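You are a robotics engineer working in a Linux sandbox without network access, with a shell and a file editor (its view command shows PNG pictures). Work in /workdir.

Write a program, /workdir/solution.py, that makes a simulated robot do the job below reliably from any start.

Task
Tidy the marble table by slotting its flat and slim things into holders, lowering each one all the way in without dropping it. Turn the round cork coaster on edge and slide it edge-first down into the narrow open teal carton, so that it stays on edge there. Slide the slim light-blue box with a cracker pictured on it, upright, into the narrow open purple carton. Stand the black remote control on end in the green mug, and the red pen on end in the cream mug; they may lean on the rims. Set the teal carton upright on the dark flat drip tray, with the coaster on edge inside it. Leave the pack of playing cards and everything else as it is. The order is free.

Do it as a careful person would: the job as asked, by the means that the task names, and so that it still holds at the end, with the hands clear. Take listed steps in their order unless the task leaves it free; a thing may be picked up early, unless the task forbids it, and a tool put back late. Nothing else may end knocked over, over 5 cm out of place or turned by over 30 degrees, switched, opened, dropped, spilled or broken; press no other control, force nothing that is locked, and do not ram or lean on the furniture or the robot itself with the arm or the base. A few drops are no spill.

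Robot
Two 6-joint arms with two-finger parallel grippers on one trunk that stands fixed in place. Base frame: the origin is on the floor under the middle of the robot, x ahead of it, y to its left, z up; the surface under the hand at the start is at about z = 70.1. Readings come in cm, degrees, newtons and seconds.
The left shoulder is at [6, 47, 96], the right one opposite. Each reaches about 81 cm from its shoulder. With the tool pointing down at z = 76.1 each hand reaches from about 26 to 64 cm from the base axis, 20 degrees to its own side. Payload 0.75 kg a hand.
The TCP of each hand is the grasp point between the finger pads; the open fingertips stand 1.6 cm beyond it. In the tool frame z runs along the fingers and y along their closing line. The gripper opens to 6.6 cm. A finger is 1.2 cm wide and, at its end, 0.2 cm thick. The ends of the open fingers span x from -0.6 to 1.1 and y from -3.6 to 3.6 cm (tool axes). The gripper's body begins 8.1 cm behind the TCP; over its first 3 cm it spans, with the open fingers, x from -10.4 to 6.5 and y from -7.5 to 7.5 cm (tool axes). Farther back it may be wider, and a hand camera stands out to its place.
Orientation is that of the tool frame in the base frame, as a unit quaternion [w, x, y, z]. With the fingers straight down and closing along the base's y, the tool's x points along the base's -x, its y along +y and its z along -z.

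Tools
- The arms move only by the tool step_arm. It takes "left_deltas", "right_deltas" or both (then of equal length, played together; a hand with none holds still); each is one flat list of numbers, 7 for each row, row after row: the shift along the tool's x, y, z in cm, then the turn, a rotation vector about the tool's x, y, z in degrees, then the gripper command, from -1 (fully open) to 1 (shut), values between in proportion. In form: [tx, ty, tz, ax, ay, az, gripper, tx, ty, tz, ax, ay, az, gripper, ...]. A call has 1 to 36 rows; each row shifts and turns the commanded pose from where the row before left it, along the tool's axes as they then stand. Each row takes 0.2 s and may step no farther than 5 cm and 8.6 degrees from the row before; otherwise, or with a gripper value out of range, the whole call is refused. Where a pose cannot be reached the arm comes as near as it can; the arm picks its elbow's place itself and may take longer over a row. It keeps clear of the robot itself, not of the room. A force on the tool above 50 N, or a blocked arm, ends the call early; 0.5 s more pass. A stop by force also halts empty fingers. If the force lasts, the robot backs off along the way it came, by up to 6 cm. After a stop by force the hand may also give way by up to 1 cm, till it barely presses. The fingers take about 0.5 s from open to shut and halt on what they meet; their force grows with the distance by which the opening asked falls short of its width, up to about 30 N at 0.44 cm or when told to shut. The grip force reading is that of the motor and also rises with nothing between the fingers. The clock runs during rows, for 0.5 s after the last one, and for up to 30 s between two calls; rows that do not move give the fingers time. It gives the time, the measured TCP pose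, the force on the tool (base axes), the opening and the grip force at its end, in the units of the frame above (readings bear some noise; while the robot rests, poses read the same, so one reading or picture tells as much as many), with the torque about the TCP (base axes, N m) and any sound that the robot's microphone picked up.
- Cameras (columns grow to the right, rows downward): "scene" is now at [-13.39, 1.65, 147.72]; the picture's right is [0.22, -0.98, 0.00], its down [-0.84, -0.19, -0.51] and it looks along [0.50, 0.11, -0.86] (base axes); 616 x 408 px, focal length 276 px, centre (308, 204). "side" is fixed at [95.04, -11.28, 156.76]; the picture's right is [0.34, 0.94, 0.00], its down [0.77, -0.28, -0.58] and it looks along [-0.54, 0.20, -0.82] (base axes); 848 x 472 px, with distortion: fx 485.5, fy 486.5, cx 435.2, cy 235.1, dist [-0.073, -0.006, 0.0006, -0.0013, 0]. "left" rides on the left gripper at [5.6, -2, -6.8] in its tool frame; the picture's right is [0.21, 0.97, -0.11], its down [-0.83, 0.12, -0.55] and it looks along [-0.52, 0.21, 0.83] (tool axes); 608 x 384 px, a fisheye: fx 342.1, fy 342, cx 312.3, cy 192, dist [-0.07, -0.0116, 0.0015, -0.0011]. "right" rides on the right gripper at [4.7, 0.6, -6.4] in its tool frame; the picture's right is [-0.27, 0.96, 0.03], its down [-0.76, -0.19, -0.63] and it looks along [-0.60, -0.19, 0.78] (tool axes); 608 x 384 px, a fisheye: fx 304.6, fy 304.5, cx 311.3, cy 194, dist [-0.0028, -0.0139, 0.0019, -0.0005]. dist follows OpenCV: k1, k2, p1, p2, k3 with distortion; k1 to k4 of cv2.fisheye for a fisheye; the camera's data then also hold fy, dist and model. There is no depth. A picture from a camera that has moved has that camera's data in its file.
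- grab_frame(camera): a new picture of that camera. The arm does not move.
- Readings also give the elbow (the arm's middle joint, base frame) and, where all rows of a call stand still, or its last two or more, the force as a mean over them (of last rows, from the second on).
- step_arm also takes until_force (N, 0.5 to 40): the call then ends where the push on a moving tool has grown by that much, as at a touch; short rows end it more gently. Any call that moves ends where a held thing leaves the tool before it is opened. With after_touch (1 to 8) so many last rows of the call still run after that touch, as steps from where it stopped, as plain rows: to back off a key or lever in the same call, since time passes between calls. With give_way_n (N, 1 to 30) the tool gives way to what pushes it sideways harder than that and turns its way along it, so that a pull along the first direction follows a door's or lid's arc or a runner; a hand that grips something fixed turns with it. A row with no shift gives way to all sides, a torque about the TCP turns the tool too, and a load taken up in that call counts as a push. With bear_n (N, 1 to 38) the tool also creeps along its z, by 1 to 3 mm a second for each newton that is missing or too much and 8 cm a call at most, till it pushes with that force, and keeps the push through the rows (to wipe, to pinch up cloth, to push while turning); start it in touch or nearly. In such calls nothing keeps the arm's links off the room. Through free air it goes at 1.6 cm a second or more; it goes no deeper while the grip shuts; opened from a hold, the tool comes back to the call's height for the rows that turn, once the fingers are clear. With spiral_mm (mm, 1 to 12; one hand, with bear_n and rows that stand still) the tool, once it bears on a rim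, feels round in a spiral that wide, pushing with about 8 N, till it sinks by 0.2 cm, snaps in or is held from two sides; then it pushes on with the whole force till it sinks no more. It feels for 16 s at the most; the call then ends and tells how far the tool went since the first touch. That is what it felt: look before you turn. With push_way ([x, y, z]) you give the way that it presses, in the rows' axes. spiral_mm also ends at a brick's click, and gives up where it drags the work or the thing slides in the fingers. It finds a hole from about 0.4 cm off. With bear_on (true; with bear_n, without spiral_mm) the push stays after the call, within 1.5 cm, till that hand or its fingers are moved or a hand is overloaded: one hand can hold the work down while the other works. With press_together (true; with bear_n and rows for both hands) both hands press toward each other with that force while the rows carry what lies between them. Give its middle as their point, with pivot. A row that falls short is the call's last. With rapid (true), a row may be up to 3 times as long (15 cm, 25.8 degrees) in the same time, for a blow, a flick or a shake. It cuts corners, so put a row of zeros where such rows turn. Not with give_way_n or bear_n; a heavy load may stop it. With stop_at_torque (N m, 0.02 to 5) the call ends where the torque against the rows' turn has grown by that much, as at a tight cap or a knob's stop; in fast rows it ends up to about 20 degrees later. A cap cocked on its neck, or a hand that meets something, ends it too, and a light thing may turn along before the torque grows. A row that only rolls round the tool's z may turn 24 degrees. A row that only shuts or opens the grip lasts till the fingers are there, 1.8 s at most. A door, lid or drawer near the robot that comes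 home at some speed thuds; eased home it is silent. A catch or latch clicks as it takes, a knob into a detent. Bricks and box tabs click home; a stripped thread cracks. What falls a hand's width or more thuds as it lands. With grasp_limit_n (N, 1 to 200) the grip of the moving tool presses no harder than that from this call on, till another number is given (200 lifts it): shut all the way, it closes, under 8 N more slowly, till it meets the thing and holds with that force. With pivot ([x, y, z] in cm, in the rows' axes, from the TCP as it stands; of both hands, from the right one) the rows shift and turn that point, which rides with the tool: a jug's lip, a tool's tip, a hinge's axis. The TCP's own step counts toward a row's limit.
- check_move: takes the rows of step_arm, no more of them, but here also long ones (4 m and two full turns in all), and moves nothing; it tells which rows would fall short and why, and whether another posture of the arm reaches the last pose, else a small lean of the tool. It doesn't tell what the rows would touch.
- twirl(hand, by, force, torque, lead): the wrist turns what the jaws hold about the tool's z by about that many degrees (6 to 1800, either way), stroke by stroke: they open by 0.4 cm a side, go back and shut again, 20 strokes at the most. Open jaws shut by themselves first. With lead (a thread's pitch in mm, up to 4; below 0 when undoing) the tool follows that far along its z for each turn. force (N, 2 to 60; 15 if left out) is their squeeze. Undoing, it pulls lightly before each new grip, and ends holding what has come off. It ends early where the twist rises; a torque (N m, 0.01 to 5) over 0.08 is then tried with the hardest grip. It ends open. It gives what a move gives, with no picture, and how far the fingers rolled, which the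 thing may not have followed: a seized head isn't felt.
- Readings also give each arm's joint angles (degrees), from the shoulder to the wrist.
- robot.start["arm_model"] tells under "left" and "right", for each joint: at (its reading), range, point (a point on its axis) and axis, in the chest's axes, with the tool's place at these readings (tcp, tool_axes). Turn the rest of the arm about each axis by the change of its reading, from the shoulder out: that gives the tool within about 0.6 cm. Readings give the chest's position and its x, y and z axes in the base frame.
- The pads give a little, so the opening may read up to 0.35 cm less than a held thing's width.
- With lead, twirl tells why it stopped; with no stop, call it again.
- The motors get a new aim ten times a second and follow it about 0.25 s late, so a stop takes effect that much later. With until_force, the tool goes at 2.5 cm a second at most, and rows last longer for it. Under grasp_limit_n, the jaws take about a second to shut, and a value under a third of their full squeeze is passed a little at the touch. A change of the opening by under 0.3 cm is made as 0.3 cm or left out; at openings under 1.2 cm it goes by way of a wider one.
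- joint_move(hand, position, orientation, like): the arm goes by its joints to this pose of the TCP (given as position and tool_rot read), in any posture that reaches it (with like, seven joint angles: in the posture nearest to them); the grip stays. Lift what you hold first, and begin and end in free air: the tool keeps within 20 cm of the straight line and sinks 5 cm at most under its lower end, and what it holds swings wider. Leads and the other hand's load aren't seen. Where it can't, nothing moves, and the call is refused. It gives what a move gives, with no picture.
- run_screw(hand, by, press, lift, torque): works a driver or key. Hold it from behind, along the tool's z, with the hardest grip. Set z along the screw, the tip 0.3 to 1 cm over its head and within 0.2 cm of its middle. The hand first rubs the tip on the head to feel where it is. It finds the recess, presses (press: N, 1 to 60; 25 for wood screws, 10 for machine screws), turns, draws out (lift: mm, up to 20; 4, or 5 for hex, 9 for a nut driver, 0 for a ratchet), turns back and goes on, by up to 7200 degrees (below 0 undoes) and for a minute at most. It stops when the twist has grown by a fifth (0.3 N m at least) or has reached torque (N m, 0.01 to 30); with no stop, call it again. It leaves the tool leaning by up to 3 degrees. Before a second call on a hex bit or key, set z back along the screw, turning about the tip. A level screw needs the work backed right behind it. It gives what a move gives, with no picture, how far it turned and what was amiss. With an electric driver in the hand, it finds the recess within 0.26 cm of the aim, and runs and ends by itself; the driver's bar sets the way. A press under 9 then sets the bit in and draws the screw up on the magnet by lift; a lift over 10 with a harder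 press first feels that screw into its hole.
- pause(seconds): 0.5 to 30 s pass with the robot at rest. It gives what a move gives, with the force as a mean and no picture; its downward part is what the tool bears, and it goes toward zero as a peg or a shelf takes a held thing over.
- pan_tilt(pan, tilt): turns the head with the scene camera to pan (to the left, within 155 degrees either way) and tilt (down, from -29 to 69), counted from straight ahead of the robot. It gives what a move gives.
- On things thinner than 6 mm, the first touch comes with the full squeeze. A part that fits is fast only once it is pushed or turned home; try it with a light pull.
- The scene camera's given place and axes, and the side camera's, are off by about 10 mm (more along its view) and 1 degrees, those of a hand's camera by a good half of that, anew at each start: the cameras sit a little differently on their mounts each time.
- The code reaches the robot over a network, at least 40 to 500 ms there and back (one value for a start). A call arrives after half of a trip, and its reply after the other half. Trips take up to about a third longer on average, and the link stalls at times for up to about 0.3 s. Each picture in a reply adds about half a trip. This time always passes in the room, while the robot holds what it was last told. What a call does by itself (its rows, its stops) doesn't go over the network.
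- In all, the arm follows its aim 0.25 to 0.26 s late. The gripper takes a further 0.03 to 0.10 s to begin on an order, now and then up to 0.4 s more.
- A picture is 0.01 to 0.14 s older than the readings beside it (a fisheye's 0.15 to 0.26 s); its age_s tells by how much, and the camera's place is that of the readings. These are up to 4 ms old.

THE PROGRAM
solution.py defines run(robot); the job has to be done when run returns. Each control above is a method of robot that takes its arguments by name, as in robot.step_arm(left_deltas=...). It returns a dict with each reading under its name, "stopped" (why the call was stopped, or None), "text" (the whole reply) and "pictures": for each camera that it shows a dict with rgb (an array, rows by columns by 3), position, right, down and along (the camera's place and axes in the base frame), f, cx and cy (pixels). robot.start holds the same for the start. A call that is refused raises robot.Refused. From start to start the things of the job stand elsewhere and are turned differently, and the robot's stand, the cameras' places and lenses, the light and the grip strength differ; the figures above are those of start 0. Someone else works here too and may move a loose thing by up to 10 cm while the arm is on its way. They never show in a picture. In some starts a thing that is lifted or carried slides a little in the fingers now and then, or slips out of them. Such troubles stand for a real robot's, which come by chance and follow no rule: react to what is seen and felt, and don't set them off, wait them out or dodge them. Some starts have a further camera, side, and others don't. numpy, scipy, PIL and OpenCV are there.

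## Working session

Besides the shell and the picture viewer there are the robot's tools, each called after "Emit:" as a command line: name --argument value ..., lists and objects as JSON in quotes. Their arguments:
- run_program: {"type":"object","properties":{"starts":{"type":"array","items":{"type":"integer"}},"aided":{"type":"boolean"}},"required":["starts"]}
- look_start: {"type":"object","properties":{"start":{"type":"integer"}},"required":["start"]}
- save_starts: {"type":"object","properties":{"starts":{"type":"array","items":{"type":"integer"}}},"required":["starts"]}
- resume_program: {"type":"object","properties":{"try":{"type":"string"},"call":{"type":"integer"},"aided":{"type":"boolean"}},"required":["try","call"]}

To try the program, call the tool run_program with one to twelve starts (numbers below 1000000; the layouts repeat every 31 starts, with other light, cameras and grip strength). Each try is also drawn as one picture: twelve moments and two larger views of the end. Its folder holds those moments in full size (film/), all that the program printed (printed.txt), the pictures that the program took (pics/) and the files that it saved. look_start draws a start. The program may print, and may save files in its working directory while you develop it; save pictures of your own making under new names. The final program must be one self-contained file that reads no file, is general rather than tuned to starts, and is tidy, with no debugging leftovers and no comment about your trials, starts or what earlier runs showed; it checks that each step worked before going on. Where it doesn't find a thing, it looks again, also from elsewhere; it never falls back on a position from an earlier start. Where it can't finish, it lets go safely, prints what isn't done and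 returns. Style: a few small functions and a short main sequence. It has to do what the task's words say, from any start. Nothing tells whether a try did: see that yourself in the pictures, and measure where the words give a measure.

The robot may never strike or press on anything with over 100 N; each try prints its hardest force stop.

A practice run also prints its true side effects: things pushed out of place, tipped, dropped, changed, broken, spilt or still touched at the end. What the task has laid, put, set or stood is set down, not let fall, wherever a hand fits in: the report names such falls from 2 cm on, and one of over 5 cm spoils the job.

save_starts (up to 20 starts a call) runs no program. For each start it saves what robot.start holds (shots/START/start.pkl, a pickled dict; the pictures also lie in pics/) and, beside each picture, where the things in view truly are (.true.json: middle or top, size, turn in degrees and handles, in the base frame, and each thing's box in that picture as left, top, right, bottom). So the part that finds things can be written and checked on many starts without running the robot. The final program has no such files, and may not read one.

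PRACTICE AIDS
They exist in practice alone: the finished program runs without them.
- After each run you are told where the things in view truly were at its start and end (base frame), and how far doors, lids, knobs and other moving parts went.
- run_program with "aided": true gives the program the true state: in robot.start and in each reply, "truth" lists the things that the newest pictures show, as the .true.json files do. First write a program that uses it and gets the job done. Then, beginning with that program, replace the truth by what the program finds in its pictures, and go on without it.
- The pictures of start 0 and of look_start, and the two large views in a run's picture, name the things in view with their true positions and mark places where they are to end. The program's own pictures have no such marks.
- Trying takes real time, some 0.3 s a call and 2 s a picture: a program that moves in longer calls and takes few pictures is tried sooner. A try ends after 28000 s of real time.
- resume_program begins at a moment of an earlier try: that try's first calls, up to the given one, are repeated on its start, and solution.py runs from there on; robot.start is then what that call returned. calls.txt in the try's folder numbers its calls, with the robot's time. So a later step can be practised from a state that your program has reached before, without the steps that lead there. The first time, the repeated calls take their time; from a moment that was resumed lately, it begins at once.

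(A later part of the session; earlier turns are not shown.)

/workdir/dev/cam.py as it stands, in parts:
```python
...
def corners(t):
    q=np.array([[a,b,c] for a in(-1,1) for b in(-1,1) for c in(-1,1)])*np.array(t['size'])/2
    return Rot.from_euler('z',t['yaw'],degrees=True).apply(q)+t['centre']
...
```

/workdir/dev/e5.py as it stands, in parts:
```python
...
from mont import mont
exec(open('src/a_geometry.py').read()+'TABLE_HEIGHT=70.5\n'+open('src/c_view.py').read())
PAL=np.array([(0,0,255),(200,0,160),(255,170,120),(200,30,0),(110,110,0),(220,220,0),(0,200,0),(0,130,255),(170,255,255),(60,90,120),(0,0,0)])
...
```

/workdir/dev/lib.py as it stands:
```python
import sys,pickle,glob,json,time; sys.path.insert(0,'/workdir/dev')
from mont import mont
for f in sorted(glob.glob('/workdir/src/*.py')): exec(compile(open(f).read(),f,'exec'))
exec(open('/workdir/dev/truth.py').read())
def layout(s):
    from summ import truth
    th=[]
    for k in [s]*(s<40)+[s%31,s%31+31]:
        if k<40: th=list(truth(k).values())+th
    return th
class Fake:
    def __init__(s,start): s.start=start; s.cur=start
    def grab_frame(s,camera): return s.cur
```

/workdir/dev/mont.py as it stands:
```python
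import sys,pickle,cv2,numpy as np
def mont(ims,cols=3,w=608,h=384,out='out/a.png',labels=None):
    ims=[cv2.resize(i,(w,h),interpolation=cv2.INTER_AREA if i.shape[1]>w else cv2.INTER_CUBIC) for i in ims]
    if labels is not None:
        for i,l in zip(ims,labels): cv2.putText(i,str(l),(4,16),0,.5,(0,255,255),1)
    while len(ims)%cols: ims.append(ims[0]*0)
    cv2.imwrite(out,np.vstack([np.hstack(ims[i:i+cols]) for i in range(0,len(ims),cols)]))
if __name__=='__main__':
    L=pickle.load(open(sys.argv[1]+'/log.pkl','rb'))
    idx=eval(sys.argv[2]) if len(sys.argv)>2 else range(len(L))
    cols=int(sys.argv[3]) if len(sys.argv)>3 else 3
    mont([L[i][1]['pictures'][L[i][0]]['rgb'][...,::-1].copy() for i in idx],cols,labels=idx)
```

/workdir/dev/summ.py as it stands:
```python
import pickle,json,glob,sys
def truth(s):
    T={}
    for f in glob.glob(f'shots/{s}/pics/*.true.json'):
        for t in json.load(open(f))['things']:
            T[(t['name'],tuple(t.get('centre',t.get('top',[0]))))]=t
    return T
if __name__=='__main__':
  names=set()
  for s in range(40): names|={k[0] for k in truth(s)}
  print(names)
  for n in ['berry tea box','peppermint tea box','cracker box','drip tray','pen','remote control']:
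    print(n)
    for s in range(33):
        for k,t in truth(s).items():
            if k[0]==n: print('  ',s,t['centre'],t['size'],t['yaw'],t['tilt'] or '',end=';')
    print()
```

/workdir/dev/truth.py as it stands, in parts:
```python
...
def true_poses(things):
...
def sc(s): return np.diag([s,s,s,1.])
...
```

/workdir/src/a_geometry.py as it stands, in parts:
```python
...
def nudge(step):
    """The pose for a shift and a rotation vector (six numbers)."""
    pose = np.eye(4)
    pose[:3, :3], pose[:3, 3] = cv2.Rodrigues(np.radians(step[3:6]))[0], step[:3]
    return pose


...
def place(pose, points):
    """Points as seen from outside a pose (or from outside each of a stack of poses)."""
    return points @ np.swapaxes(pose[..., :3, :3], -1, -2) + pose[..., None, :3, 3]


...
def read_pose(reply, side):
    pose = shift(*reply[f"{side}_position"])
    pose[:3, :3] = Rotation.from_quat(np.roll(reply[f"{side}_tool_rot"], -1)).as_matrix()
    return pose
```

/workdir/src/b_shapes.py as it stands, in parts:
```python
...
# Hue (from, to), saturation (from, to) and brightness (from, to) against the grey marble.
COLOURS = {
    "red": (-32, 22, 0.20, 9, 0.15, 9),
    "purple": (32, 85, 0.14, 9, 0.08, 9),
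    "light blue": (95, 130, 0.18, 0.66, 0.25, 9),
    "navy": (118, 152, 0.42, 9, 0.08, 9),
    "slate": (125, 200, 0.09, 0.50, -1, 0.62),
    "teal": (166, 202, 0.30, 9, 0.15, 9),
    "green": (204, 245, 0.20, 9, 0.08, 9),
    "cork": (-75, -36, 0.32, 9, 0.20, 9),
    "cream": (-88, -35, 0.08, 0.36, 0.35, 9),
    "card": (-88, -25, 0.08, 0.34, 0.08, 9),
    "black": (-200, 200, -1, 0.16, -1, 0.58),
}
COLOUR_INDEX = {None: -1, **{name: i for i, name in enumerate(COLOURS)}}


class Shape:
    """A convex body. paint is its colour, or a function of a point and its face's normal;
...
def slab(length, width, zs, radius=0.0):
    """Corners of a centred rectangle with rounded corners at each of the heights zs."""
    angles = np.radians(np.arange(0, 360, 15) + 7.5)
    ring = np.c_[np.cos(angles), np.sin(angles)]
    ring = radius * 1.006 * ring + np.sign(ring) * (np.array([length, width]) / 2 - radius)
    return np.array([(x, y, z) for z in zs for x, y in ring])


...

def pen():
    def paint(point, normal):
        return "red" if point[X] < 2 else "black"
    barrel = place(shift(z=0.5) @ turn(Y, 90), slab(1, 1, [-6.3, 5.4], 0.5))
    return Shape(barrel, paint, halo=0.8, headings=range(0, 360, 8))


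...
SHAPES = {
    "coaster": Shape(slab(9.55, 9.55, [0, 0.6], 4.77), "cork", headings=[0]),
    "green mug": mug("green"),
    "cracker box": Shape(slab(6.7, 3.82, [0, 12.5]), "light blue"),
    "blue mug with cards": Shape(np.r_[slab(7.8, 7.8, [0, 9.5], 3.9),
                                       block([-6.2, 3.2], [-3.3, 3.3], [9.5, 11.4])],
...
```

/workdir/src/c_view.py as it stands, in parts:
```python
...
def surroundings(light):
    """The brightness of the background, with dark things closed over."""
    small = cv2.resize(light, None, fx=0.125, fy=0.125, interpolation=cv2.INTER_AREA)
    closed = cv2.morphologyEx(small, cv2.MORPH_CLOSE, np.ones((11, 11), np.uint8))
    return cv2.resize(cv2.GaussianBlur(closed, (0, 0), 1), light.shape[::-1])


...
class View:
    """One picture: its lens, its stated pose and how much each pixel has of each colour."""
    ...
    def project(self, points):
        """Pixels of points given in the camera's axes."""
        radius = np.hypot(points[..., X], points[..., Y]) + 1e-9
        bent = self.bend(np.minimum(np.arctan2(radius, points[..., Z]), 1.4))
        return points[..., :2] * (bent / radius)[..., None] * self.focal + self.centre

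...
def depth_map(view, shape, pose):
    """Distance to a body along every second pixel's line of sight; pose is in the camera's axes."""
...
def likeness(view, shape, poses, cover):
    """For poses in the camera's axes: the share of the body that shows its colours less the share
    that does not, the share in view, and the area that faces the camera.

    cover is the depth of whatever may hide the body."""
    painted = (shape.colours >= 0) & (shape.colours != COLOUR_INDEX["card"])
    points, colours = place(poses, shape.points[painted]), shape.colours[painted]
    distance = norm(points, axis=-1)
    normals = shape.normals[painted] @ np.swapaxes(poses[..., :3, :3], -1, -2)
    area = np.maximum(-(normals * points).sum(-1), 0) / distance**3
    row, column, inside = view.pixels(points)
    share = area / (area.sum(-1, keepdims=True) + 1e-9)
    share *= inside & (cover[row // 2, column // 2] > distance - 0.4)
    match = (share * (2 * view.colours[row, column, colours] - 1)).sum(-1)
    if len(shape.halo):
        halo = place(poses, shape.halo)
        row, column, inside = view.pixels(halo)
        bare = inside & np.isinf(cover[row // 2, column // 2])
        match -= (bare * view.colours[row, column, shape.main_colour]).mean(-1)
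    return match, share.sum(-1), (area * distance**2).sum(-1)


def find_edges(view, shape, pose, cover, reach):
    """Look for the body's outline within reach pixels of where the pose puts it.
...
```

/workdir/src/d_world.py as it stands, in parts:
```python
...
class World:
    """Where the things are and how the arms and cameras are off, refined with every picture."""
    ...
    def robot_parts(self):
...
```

View /workdir/out/a.png

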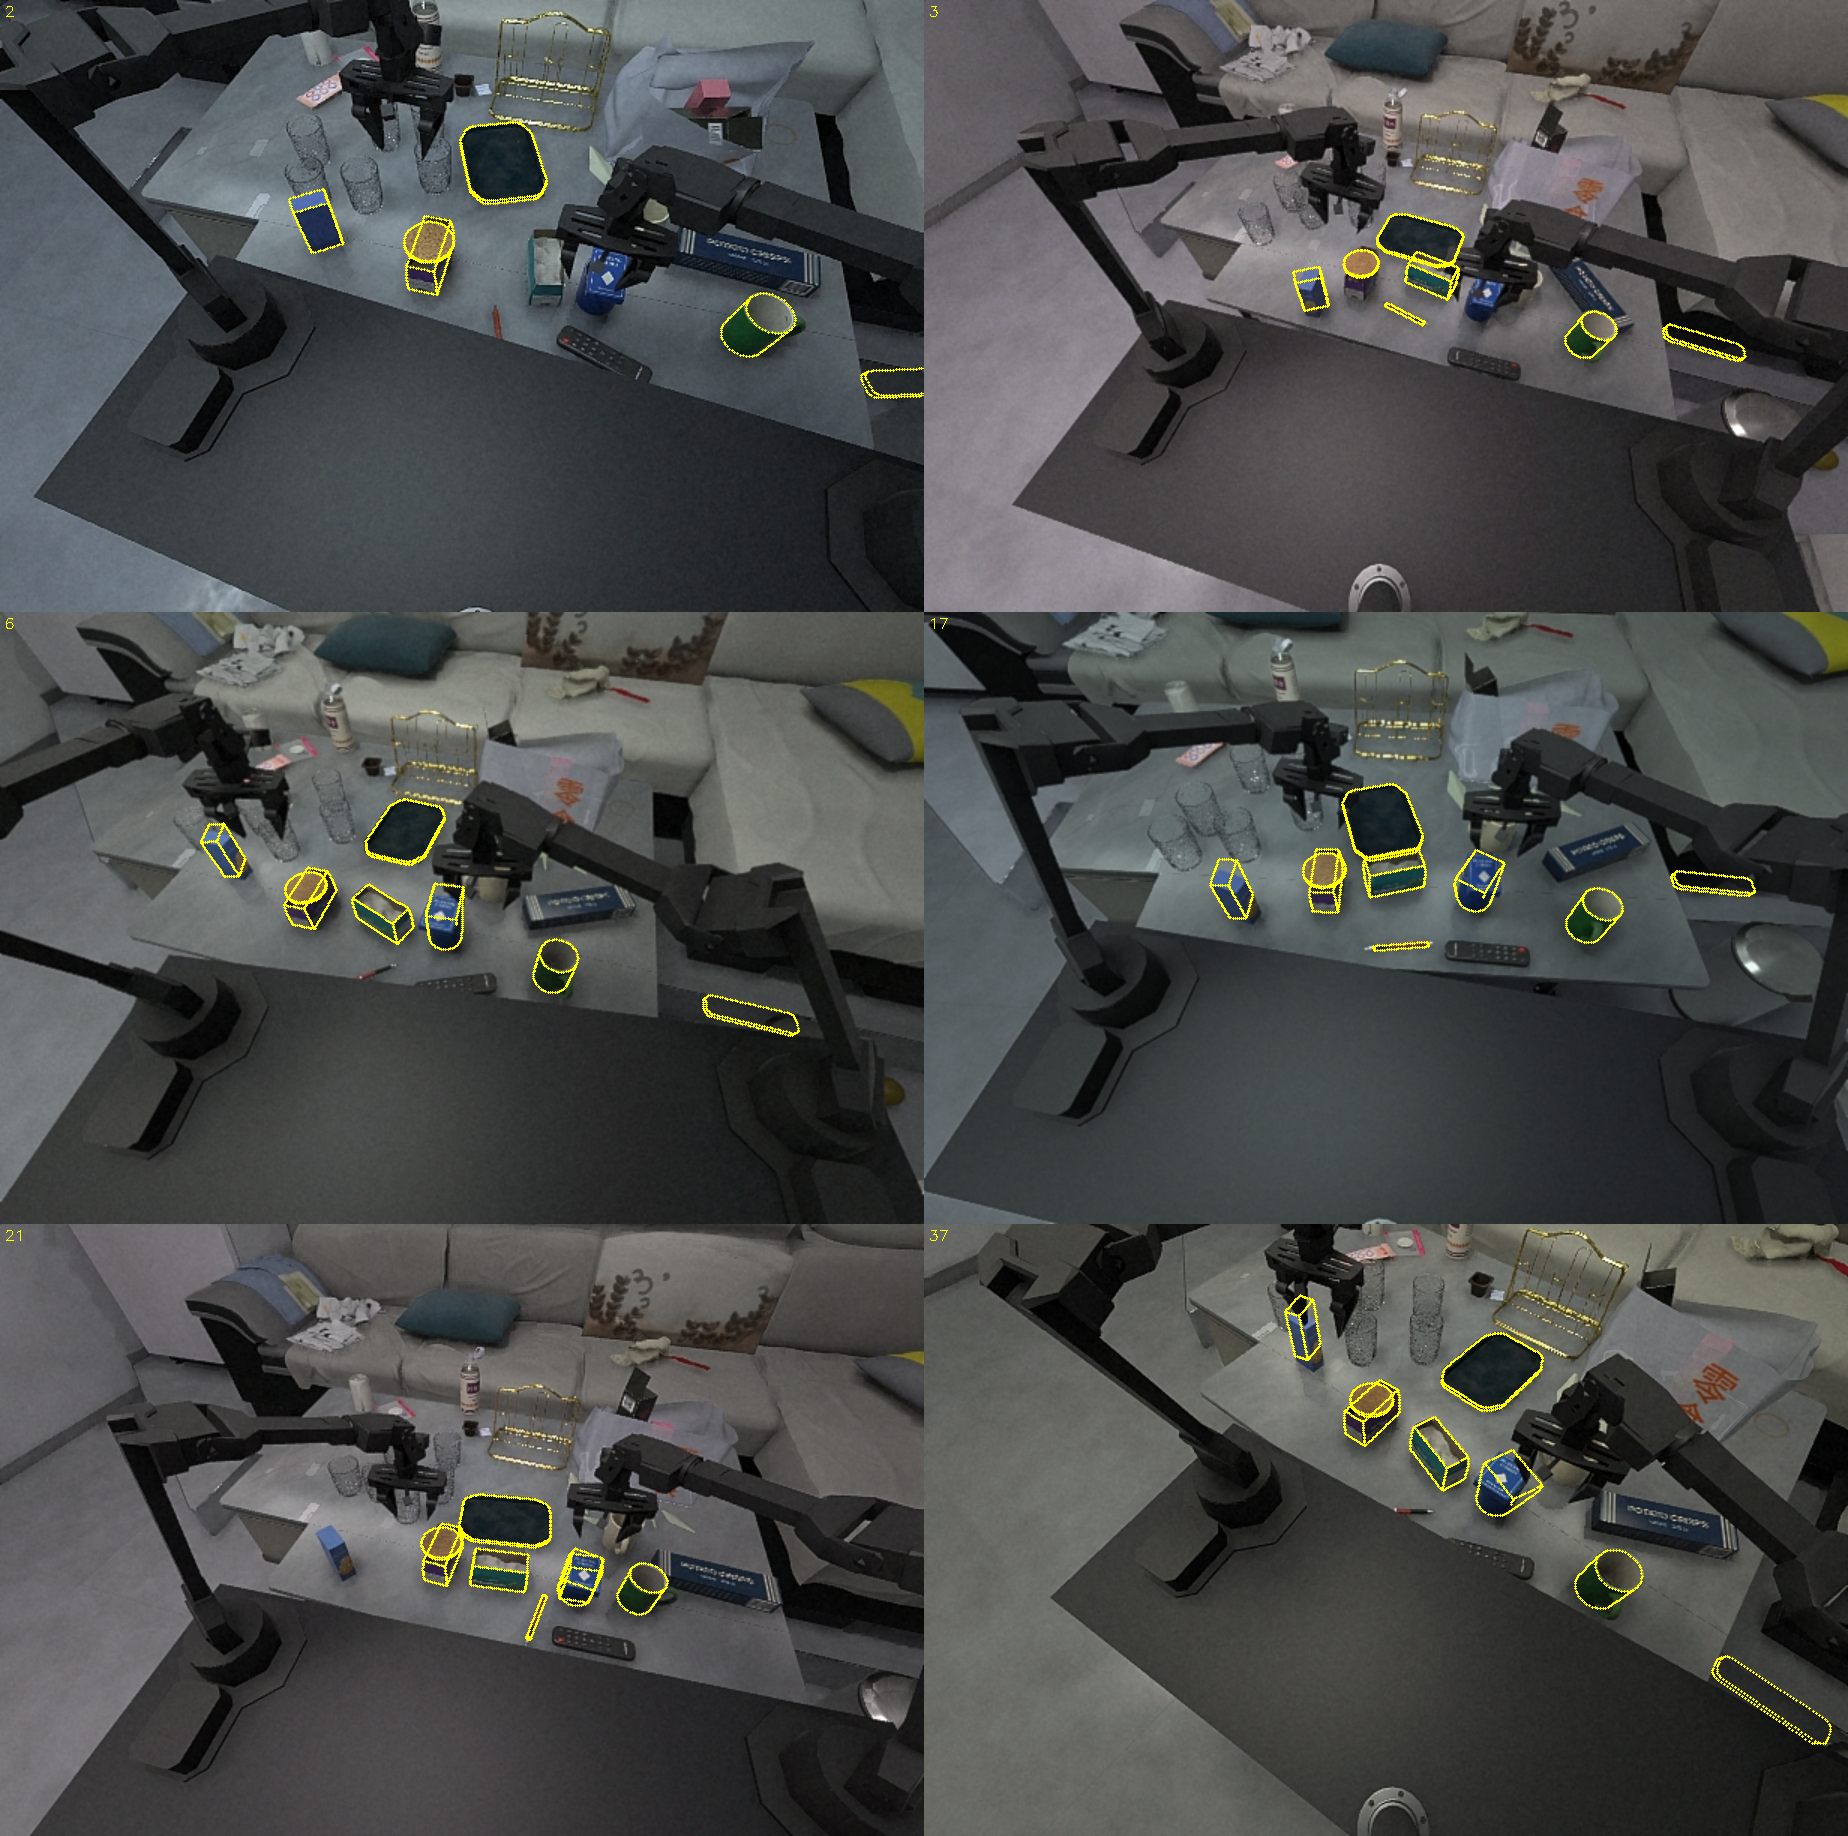

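```bash
cd /workdir && cat > dev/e6.py <<'E'
exec(open('/workdir/dev/lib.py').read())
from scipy.optimize import least_squares
rng=np.random.default_rng(0)
def fitcam(c,p,l,TP):
    v=View(c,p);C=v.stated.copy()
    w=World.__new__(World);w.reply=l;w.tool=lambda side:read_pose(l,side)
    free=np.min([depth_map(v,S,inv(C)@T) for S,T in w.robot_parts()]+[v.blind],0)
    free=cv2.erode(free,np.ones((15,15) if c!='scene' else (9,9),np.uint8))
    P={k:a@sc(b) for k,(a,b) in TP.items()}
    def covers(C):
        D={k:depth_map(v,SHAPES[k],inv(C)@P[k]) for k in P}
        return {k:np.min([free]+[D[j] for j in D if j!=k],0) for k in P}
    best=np.zeros((1,6))
    for s in (1,.5,.25,.12) if c!='scene' else (.3,.15,.08):
        cand=np.r_[best,(best[:,None]+rng.normal(size=(len(best),120//len(best),6))*[.4,.4,.4,3,3,3]*s).reshape(-1,6)]
        Ci=inv(np.array([C@nudge(d) for d in cand]))
        sco=0
        for k in P:
            m,sh,_=likeness(v,SHAPES[k],Ci@P[k],free);sco=sco+m+.5*sh
        best=cand[np.argsort(-sco)[:5]]
    d=best[0];cov=covers(C@nudge(d))
    for reach in (10,5,3,3) if c!='scene' else (4,3,3):
        E={k:find_edges(v,SHAPES[k],inv(C@nudge(d))@P[k],cov[k],reach) for k in P if k not in('blue mug with cards','tray')};E={k:e for k,e in E.items() if e}
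        def res(d):
            Ci=inv(C@nudge(d));return np.concatenate([((v.project(place(Ci@P[k],e[0]))-e[1])*e[2]).sum(1)*e[3] for k,e in E.items()]+[d*[1,1,1,.2,.2,.2]])
        so=least_squares(res,d,loss='cauchy');d=so.x
    sig=np.sqrt(np.diag(inv(so.jac.T@so.jac)))
    return v,C@nudge(d),sig,P,free
if __name__=='__main__':
    out=[]
    for s in range(40):
        st=pickle.load(open(f'shots/{s}/start.pkl','rb'));TP=true_poses(layout(s))
        for c in ('scene','left','right'):
            v,C,sig,P,free=fitcam(c,st['pictures'][c],st,TP);out.append((s,c,st['pictures'][c],C,sig,P,free.astype(np.float16)))
    for s in (0,1,8,22):
        L=pickle.load(open(f'runs/006_start{s}/log.pkl','rb'));TP=true_poses(layout(s)+sum([r['truth'] for c,r,l in L],[]))
        for c,r,l in L[::4]:
            v,C,sig,P,free=fitcam(c,r['pictures'][c],l,TP);out.append((s,c,r['pictures'][c],C,sig,P,free.astype(np.float16)))
    pickle.dump(out,open('out/fits.pkl','wb'))
E
export OMP_NUM_THREADS=1; time python3 dev/e6.py
cat > dev/c1.py <<'E'
exec(open('/workdir/dev/lib.py').read())
F=pickle.load(open('out/fits.pkl','rb'));rng=np.random.default_rng(0);S={}
for s,c,p,C,sig,P,free in F:
    if sig[3:].max()>1.2: continue
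    v=View(c,p);rgb=np.exp(v.log)-.08;sur=np.clip(surroundings(rgb.mean(2)),.85,1.7);f=np.dstack([rgb,sur])[::2,::2]
    D={k:depth_map(v,SHAPES[k],inv(C)@P[k]) for k in P};m=np.min(list(D.values())+[free],0)
    for k in D:
        pts=place(inv(P[k])@C,(v.rays*np.minimum(D[k],999)[...,None]).reshape(-1,3)).reshape(v.rays.shape)
        mask=(D[k]<=m)&np.isfinite(D[k]);top=pts[...,2]>SHAPES[k].corners[:,2].max()-.02
        parts={k:mask}
        if 'carton' in k or k in('green mug','cream mug'): parts={k:mask&~top,k+' top':mask&top}
        if 'carton' in k: parts[k]&=~((np.abs(pts[...,0])>6.45)&(pts[...,2]<4.4))
        if k=='pen': parts={'pen':mask&(pts[...,0]<1.8),'pen grip':mask&(pts[...,0]>2.3)}
        for n,mk in parts.items():
            if 'pen' not in n: mk=cv2.erode(mk.astype(np.uint8),np.ones((3,3),np.uint8))>0
            if mk.sum()>8: S.setdefault(n,[]).append(np.c_[f[mk][rng.integers(mk.sum(),size=150)],np.full(150,c=='scene')])
    r=v.rays@C[:3,:3].T;t=(C[2,3]-70.5)/np.maximum(-r[...,2],1e-3);xy=C[:2,3]+t[...,None]*r[...,:2]-P['purple carton'][:2,3]
    mk=(cv2.erode(m.astype(np.float32),np.ones((5,5),np.uint8))>999)&(xy[...,0]>-14)&(xy[...,0]<6)&(xy[...,1]>-55)&(xy[...,1]<25)
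    if mk.sum(): S.setdefault('table',[]).append(np.c_[f[mk][rng.integers(mk.sum(),size=600)],np.full(600,c=='scene')])
S={k:np.concatenate(v) for k,v in S.items()};pickle.dump(S,open('out/samples.pkl','wb'))
E
python3 dev/c1.py; cat > dev/c2.py <<'E'
import pickle,numpy as np,cv2,sys
sys.path.insert(0,'dev');from mont import mont
S=pickle.load(open('out/samples.pkl','rb'));ims=[]
for k,d in S.items():
    L=np.log(d[:,:3]+.08);a,b=L[:,0]-L[:,1],L[:,2]-L[:,1];h=np.degrees(np.arctan2(b,a));s=np.hypot(a,b);l=d[:,:3].mean(1)/d[:,3]
    im=np.zeros((300,600,3),np.float32)
    for ch,m in ((1,d[:,4]==0),(2,d[:,4]==1)):
        np.add.at(im[...,ch],(np.clip(299-s[m]*200,0,299).astype(int),((h[m]+100)%360).astype(int)),1)
        np.add.at(im[...,ch],(np.clip(299-s[m]*200,0,299).astype(int),np.clip(380+l[m]*120,0,599).astype(int)),1)
    im=np.clip(np.log1p(cv2.GaussianBlur(im,(0,0),1)*4)*80,0,255).astype(np.uint8)
    for hh in range(-90,260,30): im[:,hh+100,0]=200; cv2.putText(im,str(hh),(hh+90,40),0,.3,(255,255,255))
    for ll in (0,.5,1,1.5): im[:,int(380+ll*120),0]=255
    for ss in np.arange(.2,1.5,.2): im[int(299-ss*200),:,0]=200
    ims.append(im)
mont(ims,3,600,300,labels=list(S))
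E
python3 dev/c2.py
```

```text
/workdir/dev/e6.py:34: RuntimeWarning: overflow encountered in cast
  v,C,sig,P,free=fitcam(c,st['pictures'][c],st,TP);out.append((s,c,st['pictures'][c],C,sig,P,free.astype(np.float16)))
/workdir/dev/e6.py:38: RuntimeWarning: overflow encountered in cast
  v,C,sig,P,free=fitcam(c,r['pictures'][c],l,TP);out.append((s,c,r['pictures'][c],C,sig,P,free.astype(np.float16)))

real	0m54.720s
user	0m54.159s
sys	0m0.564s
```

View /workdir/out/a.png

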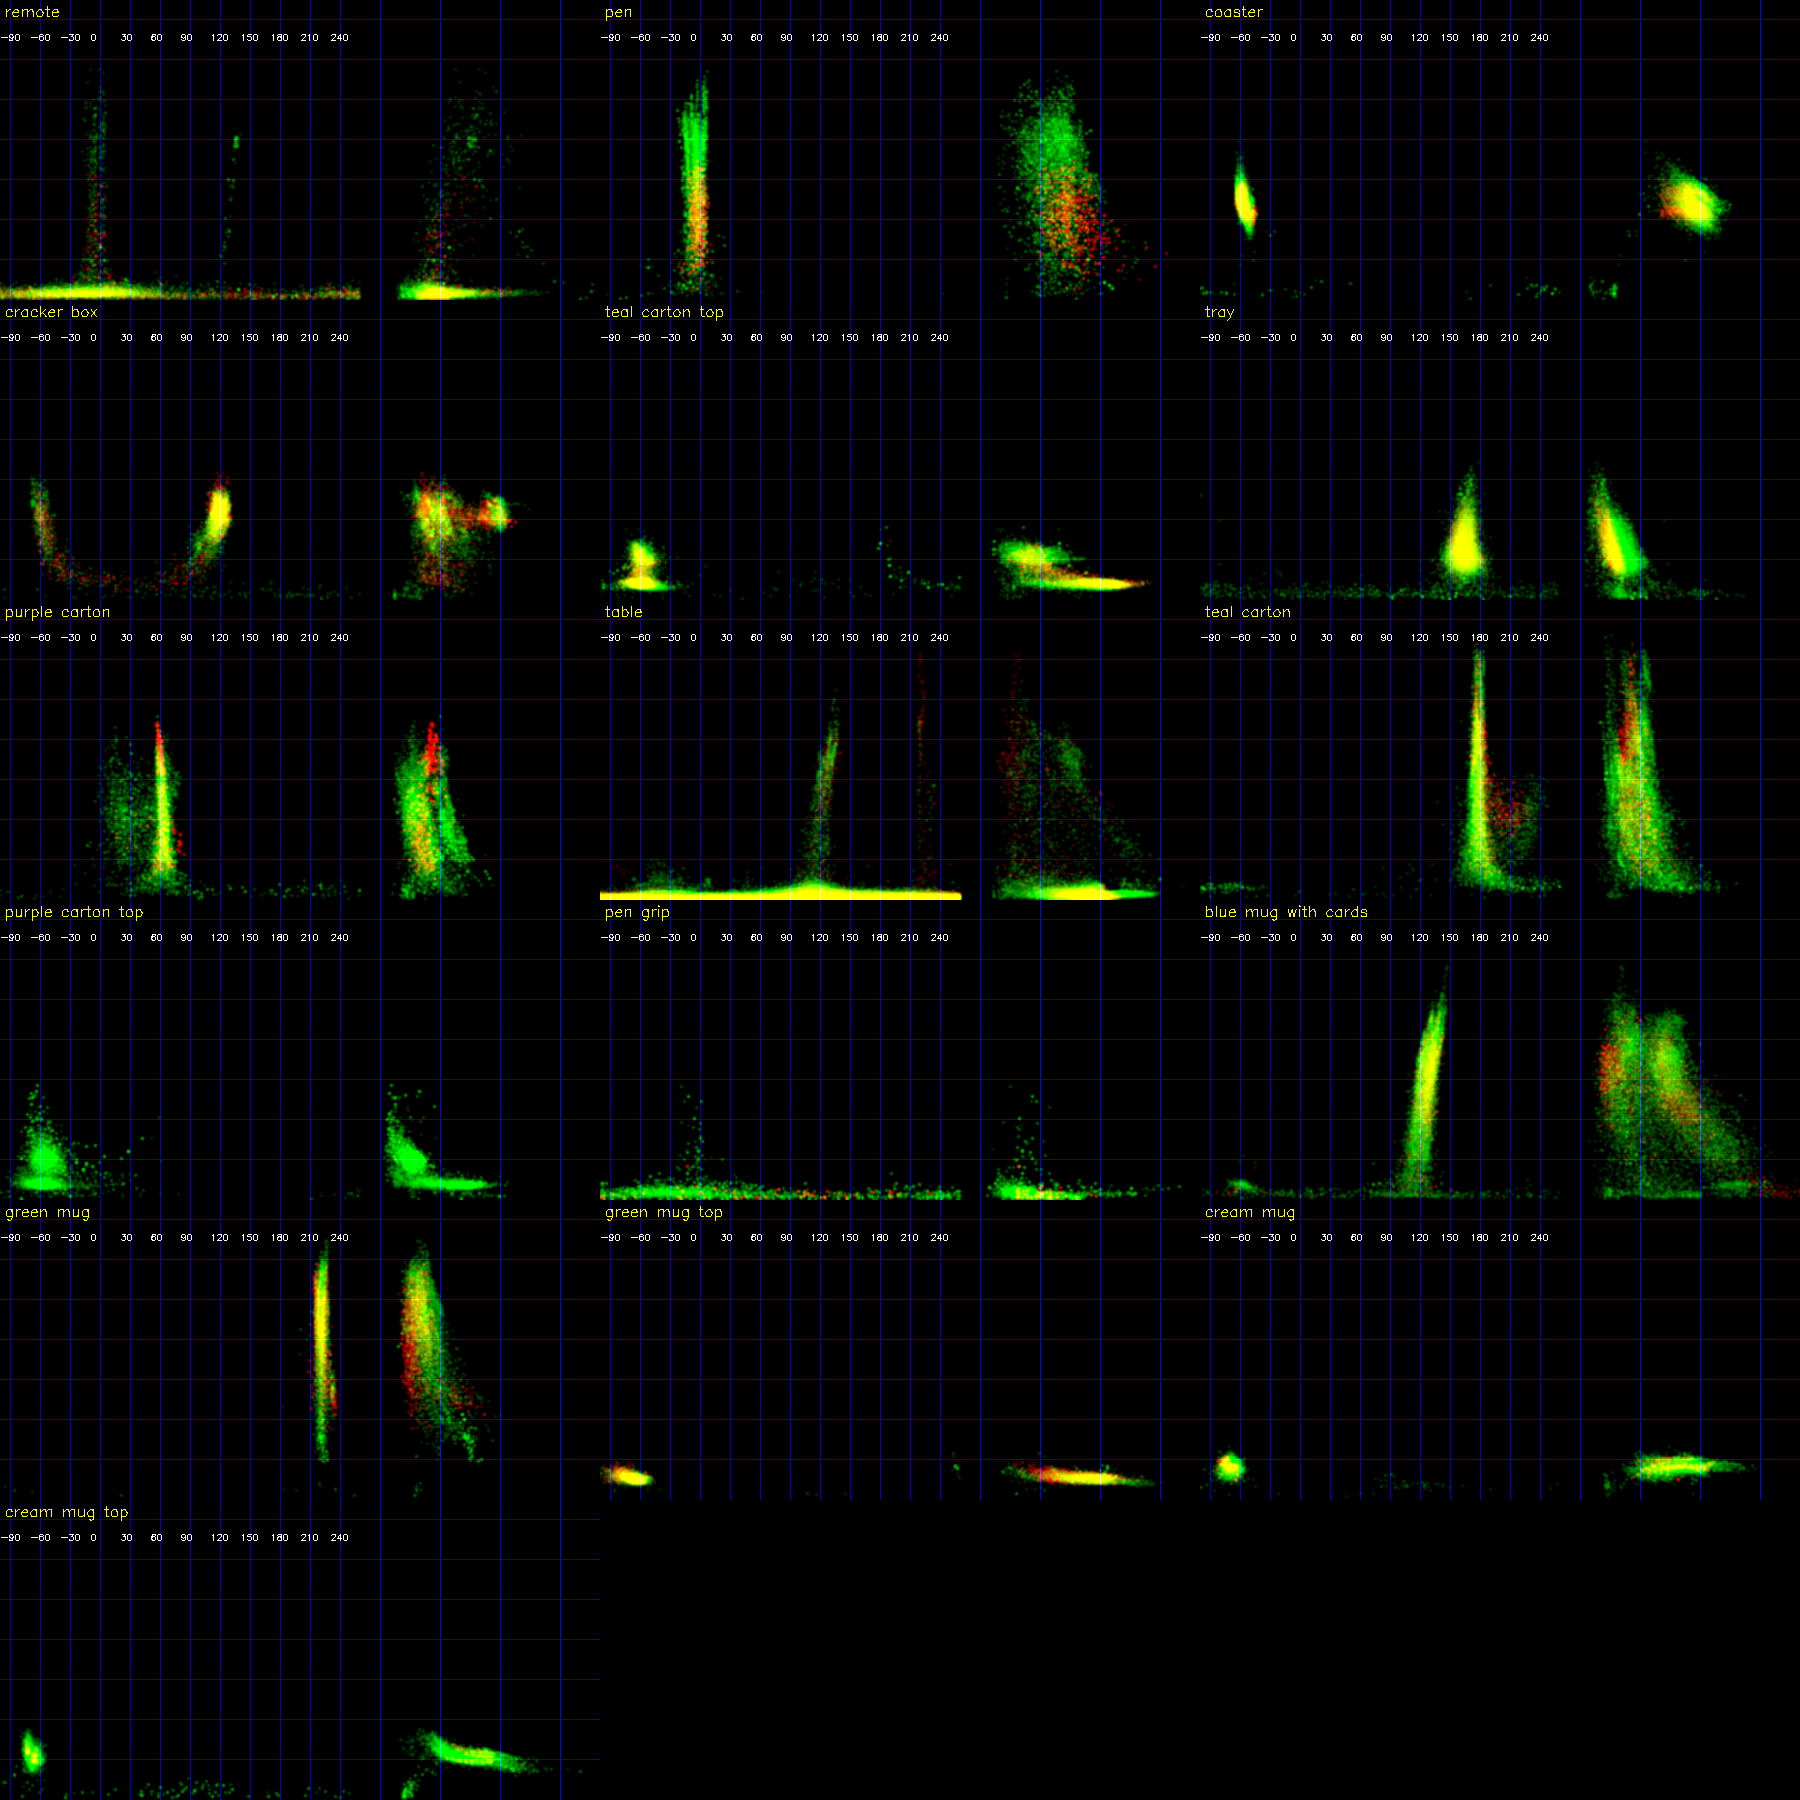

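```bash
cd /workdir && python3 - <<'E'
p='src/b_shapes.py'; s=open(p).read()
a=s.index('COLOURS = {');b=s.index('COLOUR_INDEX')
s=s[:a]+'''COLOURS = {
    "red": (-28, 20, 0.18, 9, 0.15, 9),
    "purple": (15, 88, 0.10, 9, 0.05, 9),
    "light blue": (92, 138, 0.14, 0.64, 0.20, 9),
    "navy": (108, 152, 0.30, 9, 0.05, 9),
    "slate": (135, 192, 0.09, 0.58, -1, 0.58),
    "teal": (164, 212, 0.16, 9, 0.15, 9),
    "green": (208, 245, 0.20, 9, 0.08, 9),
    "cork": (-76, -36, 0.31, 9, 0.15, 9),
    "cream": (-98, -46, 0.075, 0.36, 0.22, 9),
    "card": (-88, -28, 0.06, 0.34, 0.05, 9),
    "black": (-200, 200, -1, 0.13, -1, 0.64),
    "marble": (-200, 200, -1, 0.10, 0.66, 9),
}
'''+s[b:]
s=s.replace('''def pen():''','''def cracker_box():
    def paint(point, normal):
        pictured = abs(normal[X]) > 0.9 and 0.4 < point[Z] < 6
        return None if pictured else "light blue"
    return Shape(slab(6.7, 3.82, [0, 12.5]), paint)


def pen():''')
s=s.replace('''Shape(slab(6.7, 3.82, [0, 12.5]), "light blue"),''','cracker_box(),')
open(p,'w').write(s)
p='src/c_view.py'; s=open(p).read()
s=s.replace('''view.colours[row, column, shape.main_colour]).mean(-1)''','''(1 - view.colours[row, column, COLOUR_INDEX["marble"]])).mean(-1)''')
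open(p,'w').write(s)
E
cat > dev/c3.py <<'E'
exec(open('/workdir/dev/lib.py').read())
F=pickle.load(open('out/fits.pkl','rb'));name=sys.argv[1];ims=[];lab=[]
for s,c,p,C,sig,P,free in F:
    if sig[3:].max()>1.2 or name not in P or (c=='scene')!=(sys.argv[2]=='s'): continue
    v=View(c,p);D={k:depth_map(v,SHAPES[k],inv(C)@P[k]) for k in P if k!=name};cov=np.min(list(D.values())+[free],0);S=SHAPES[name];Q=inv(C)@P[name]
    m,sh,_=likeness(v,S,Q,cov)
    if sh<.6: continue
    e=find_edges(v,S,Q,cov,4);u=v.project(place(Q,S.corners));mid=(u.min(0)+u.max(0))/2;r=np.ptp(u,axis=0).max()*.6;z=150/r
    im=cv2.warpAffine(p['rgb'][...,::-1],np.array([[z,0,150-z*mid[0]],[0,z,150-z*mid[1]]]),(300,300),flags=cv2.INTER_CUBIC);im=np.clip(im*(130/np.percentile(im,80)),0,255).astype(np.uint8)
    for a,f,w in zip(v.project(place(Q,e[0])),e[1],e[3]):
        cv2.circle(im,tuple(((a-mid)*z+150).astype(int)),1,(0,255,255),-1)
        if w>0: cv2.circle(im,tuple(((f-mid)*z+150).astype(int)),1,(0,0,255),-1)
    ims.append(im);lab.append(f'{s}{c[0]} m{m:.2f} sh{sh:.2f} e{(e[3]>0).mean():.2f}')
    if len(ims)==24: break
mont(ims,6,300,300,labels=lab)
E
export OMP_NUM_THREADS=1; python3 dev/c3.py "cracker box" h; cp out/a.png out/b.png;  python3 dev/c3.py "purple carton" h; python3 - <<'E'
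import sys; sys.path.insert(0,'dev')
from summ import truth
print({(k[0],round(t['tilt'])) for s in range(40) for k,t in truth(s).items() if 'tilt' in t})
E
```

```text
{('remote control', 0), ('mug', 0), ('pen', 0), ('crisp box', 0), ('berry tea box', 0), ('embossed glass', 0), ('peppermint tea box', 0), ('coaster', 0), ('drip tray', 0), ('pack of cards', 0), ('cracker box', 0)}Traceback (most recent call last):
  File "/workdir/dev/c3.py", line 10, in <module>
    for a,f,w in zip(v.project(place(Q,e[0])),e[1],e[3]):
                                       ~^^^
TypeError: 'NoneType' object is not subscriptable
```

View /workdir/out/b.png

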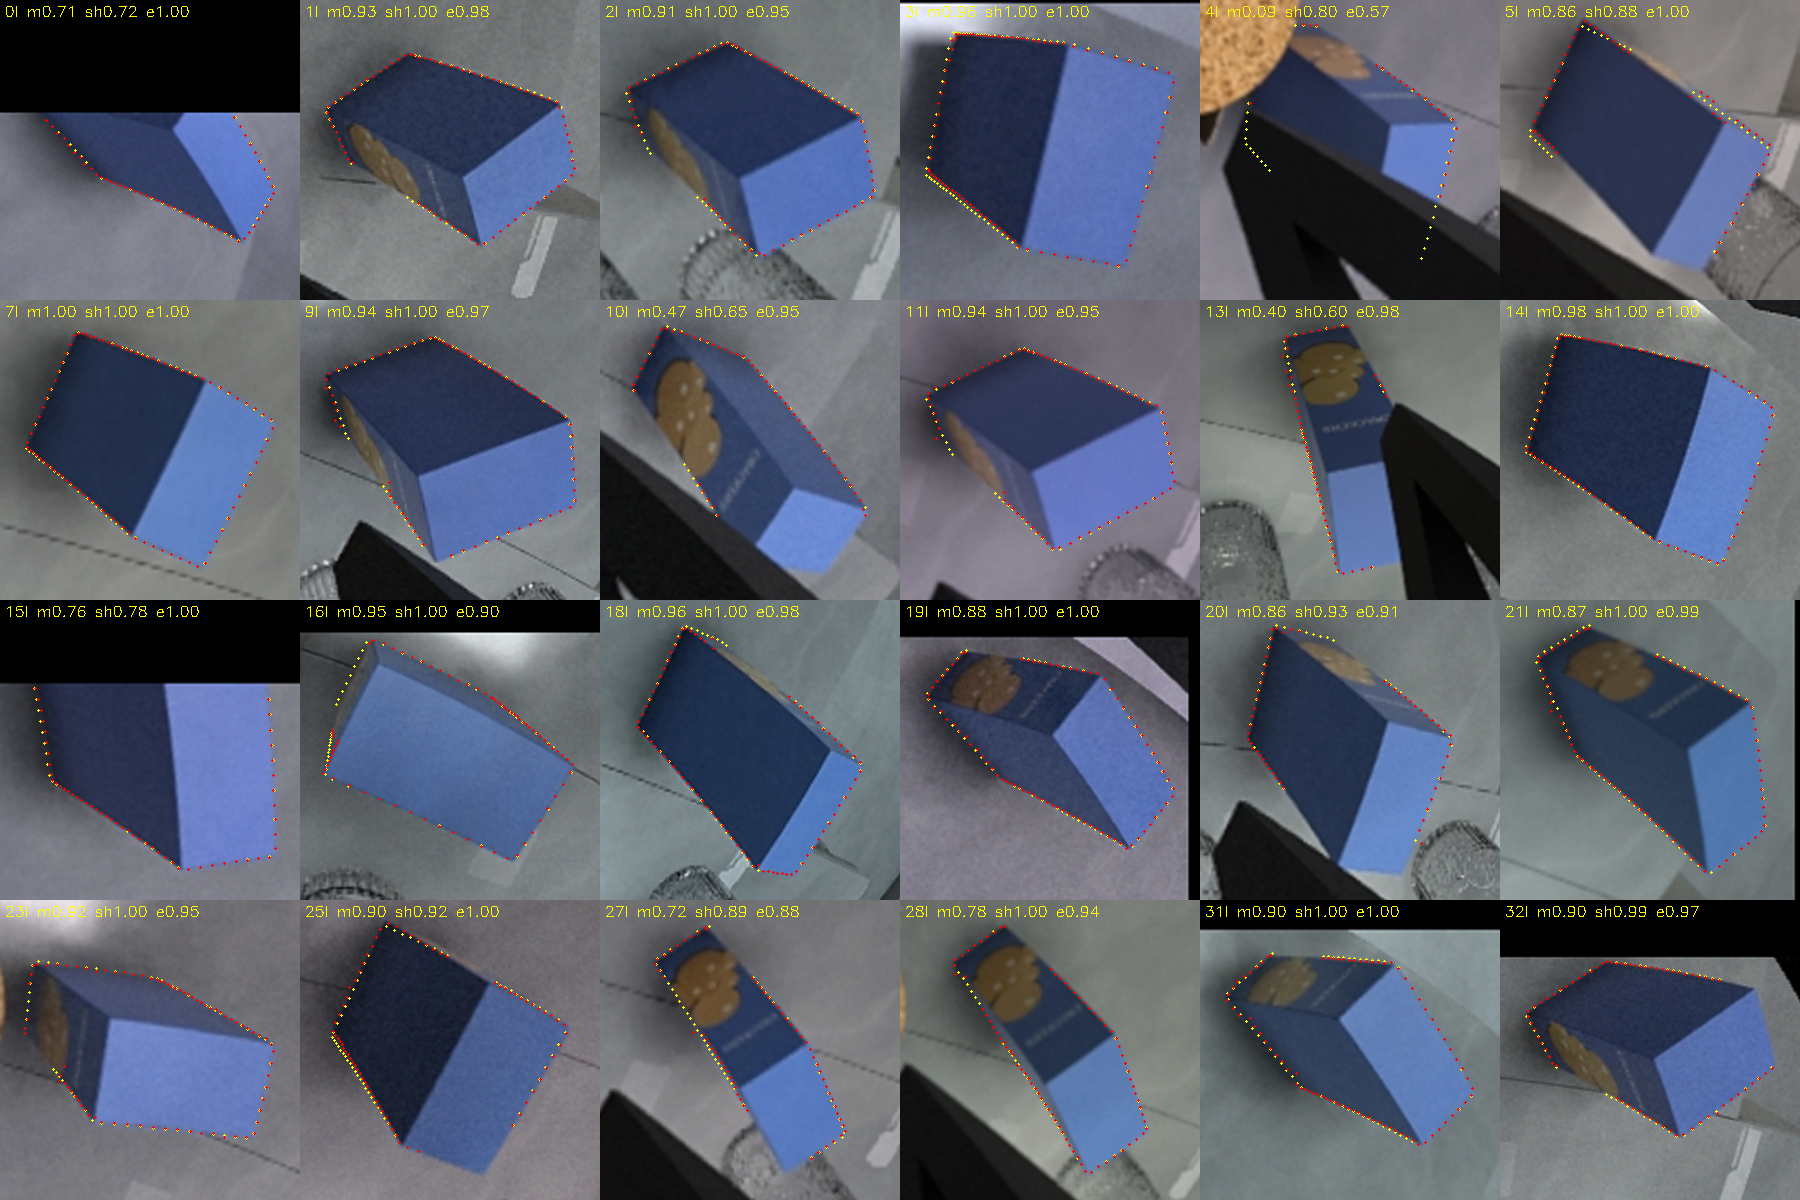

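View /workdir/out/a.png

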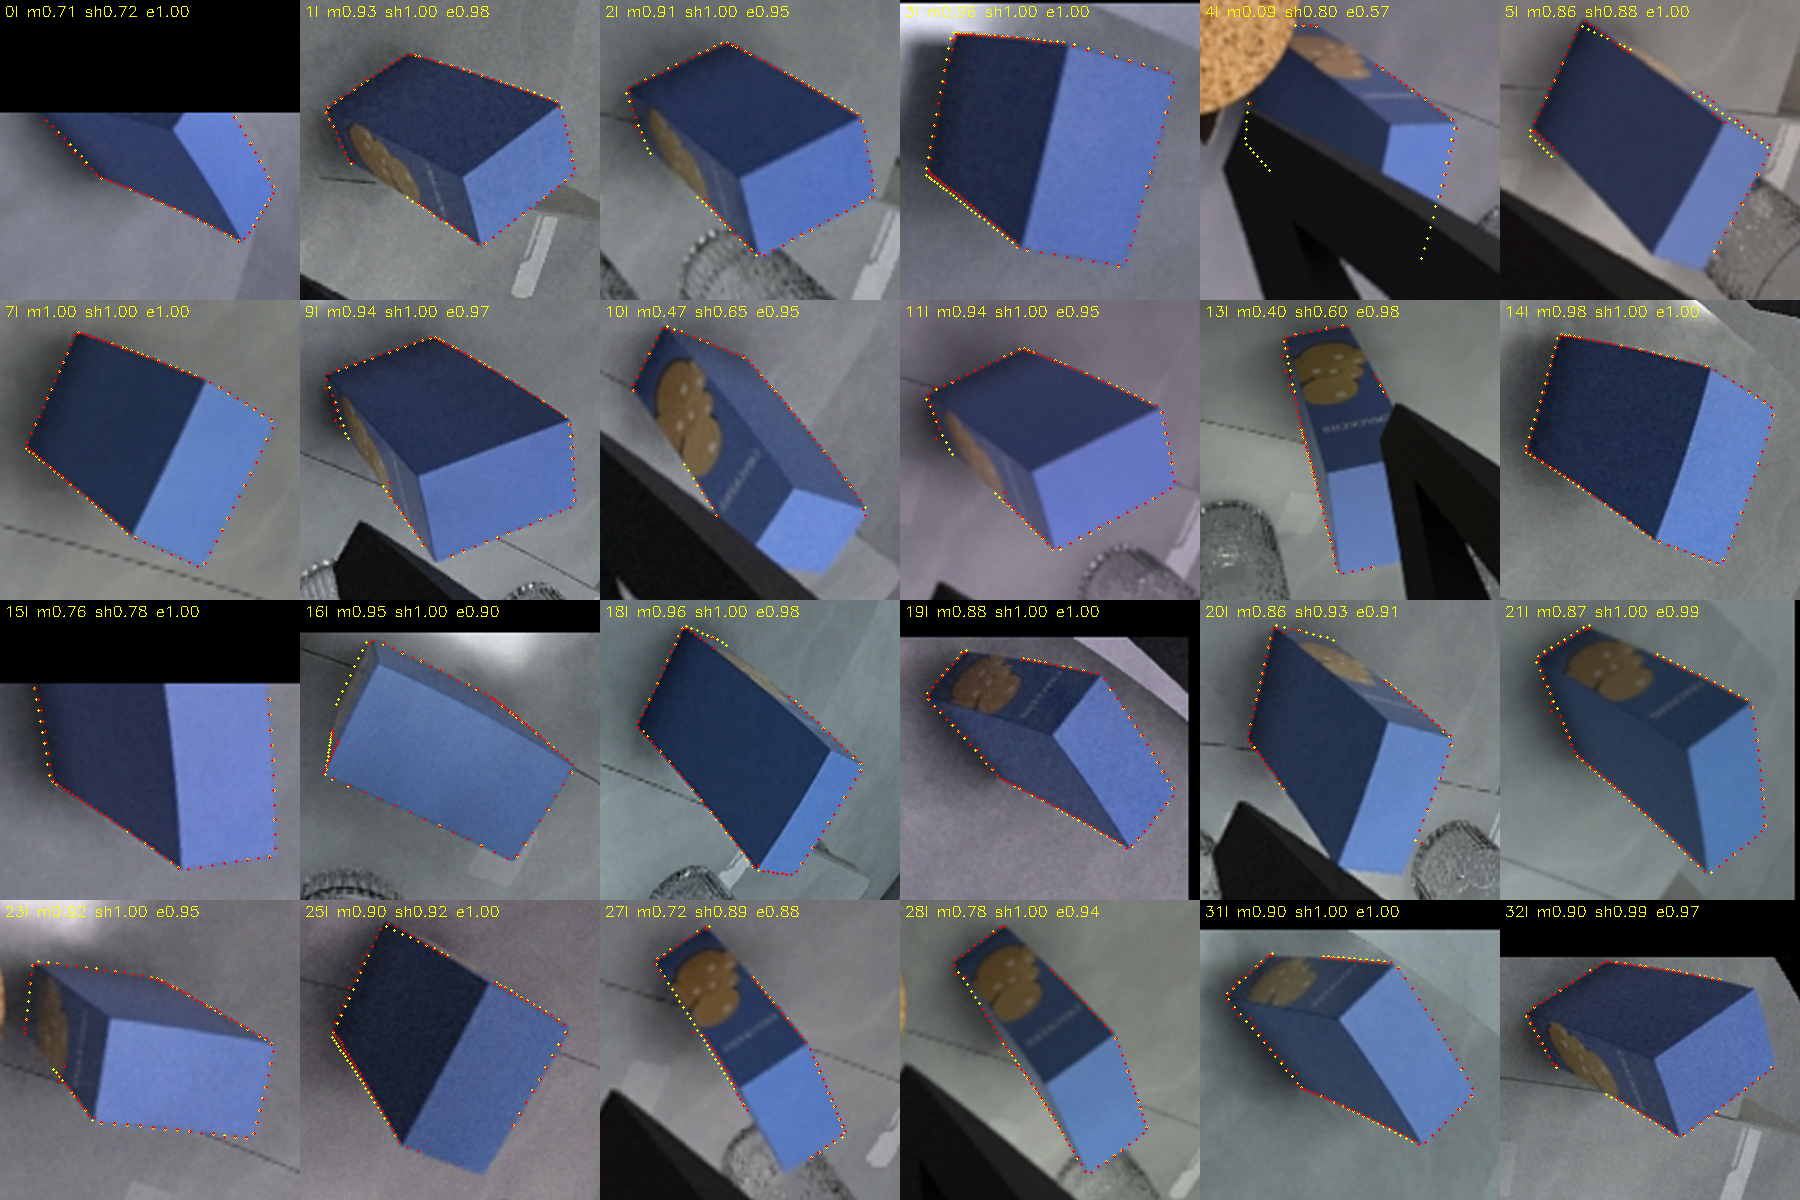

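```bash
cd /workdir && export OMP_NUM_THREADS=1; sed -i 's/e=find_edges(v,S,Q,cov,4);/e=find_edges(v,S,Q,cov,4)\n    if e is None: continue\n    /; s/len(ims)==24/len(ims)==int(sys.argv[3])/' dev/c3.py;  python3 dev/c3.py "purple carton" h 18; cp out/a.png out/b.png; python3 dev/c3.py "teal carton" h 12; python3 -c "
import cv2,numpy as np
cv2.imwrite('out/a.png',np.vstack([cv2.imread('out/b.png'),cv2.imread('out/a.png')]))"
```

```text
(no output)
```

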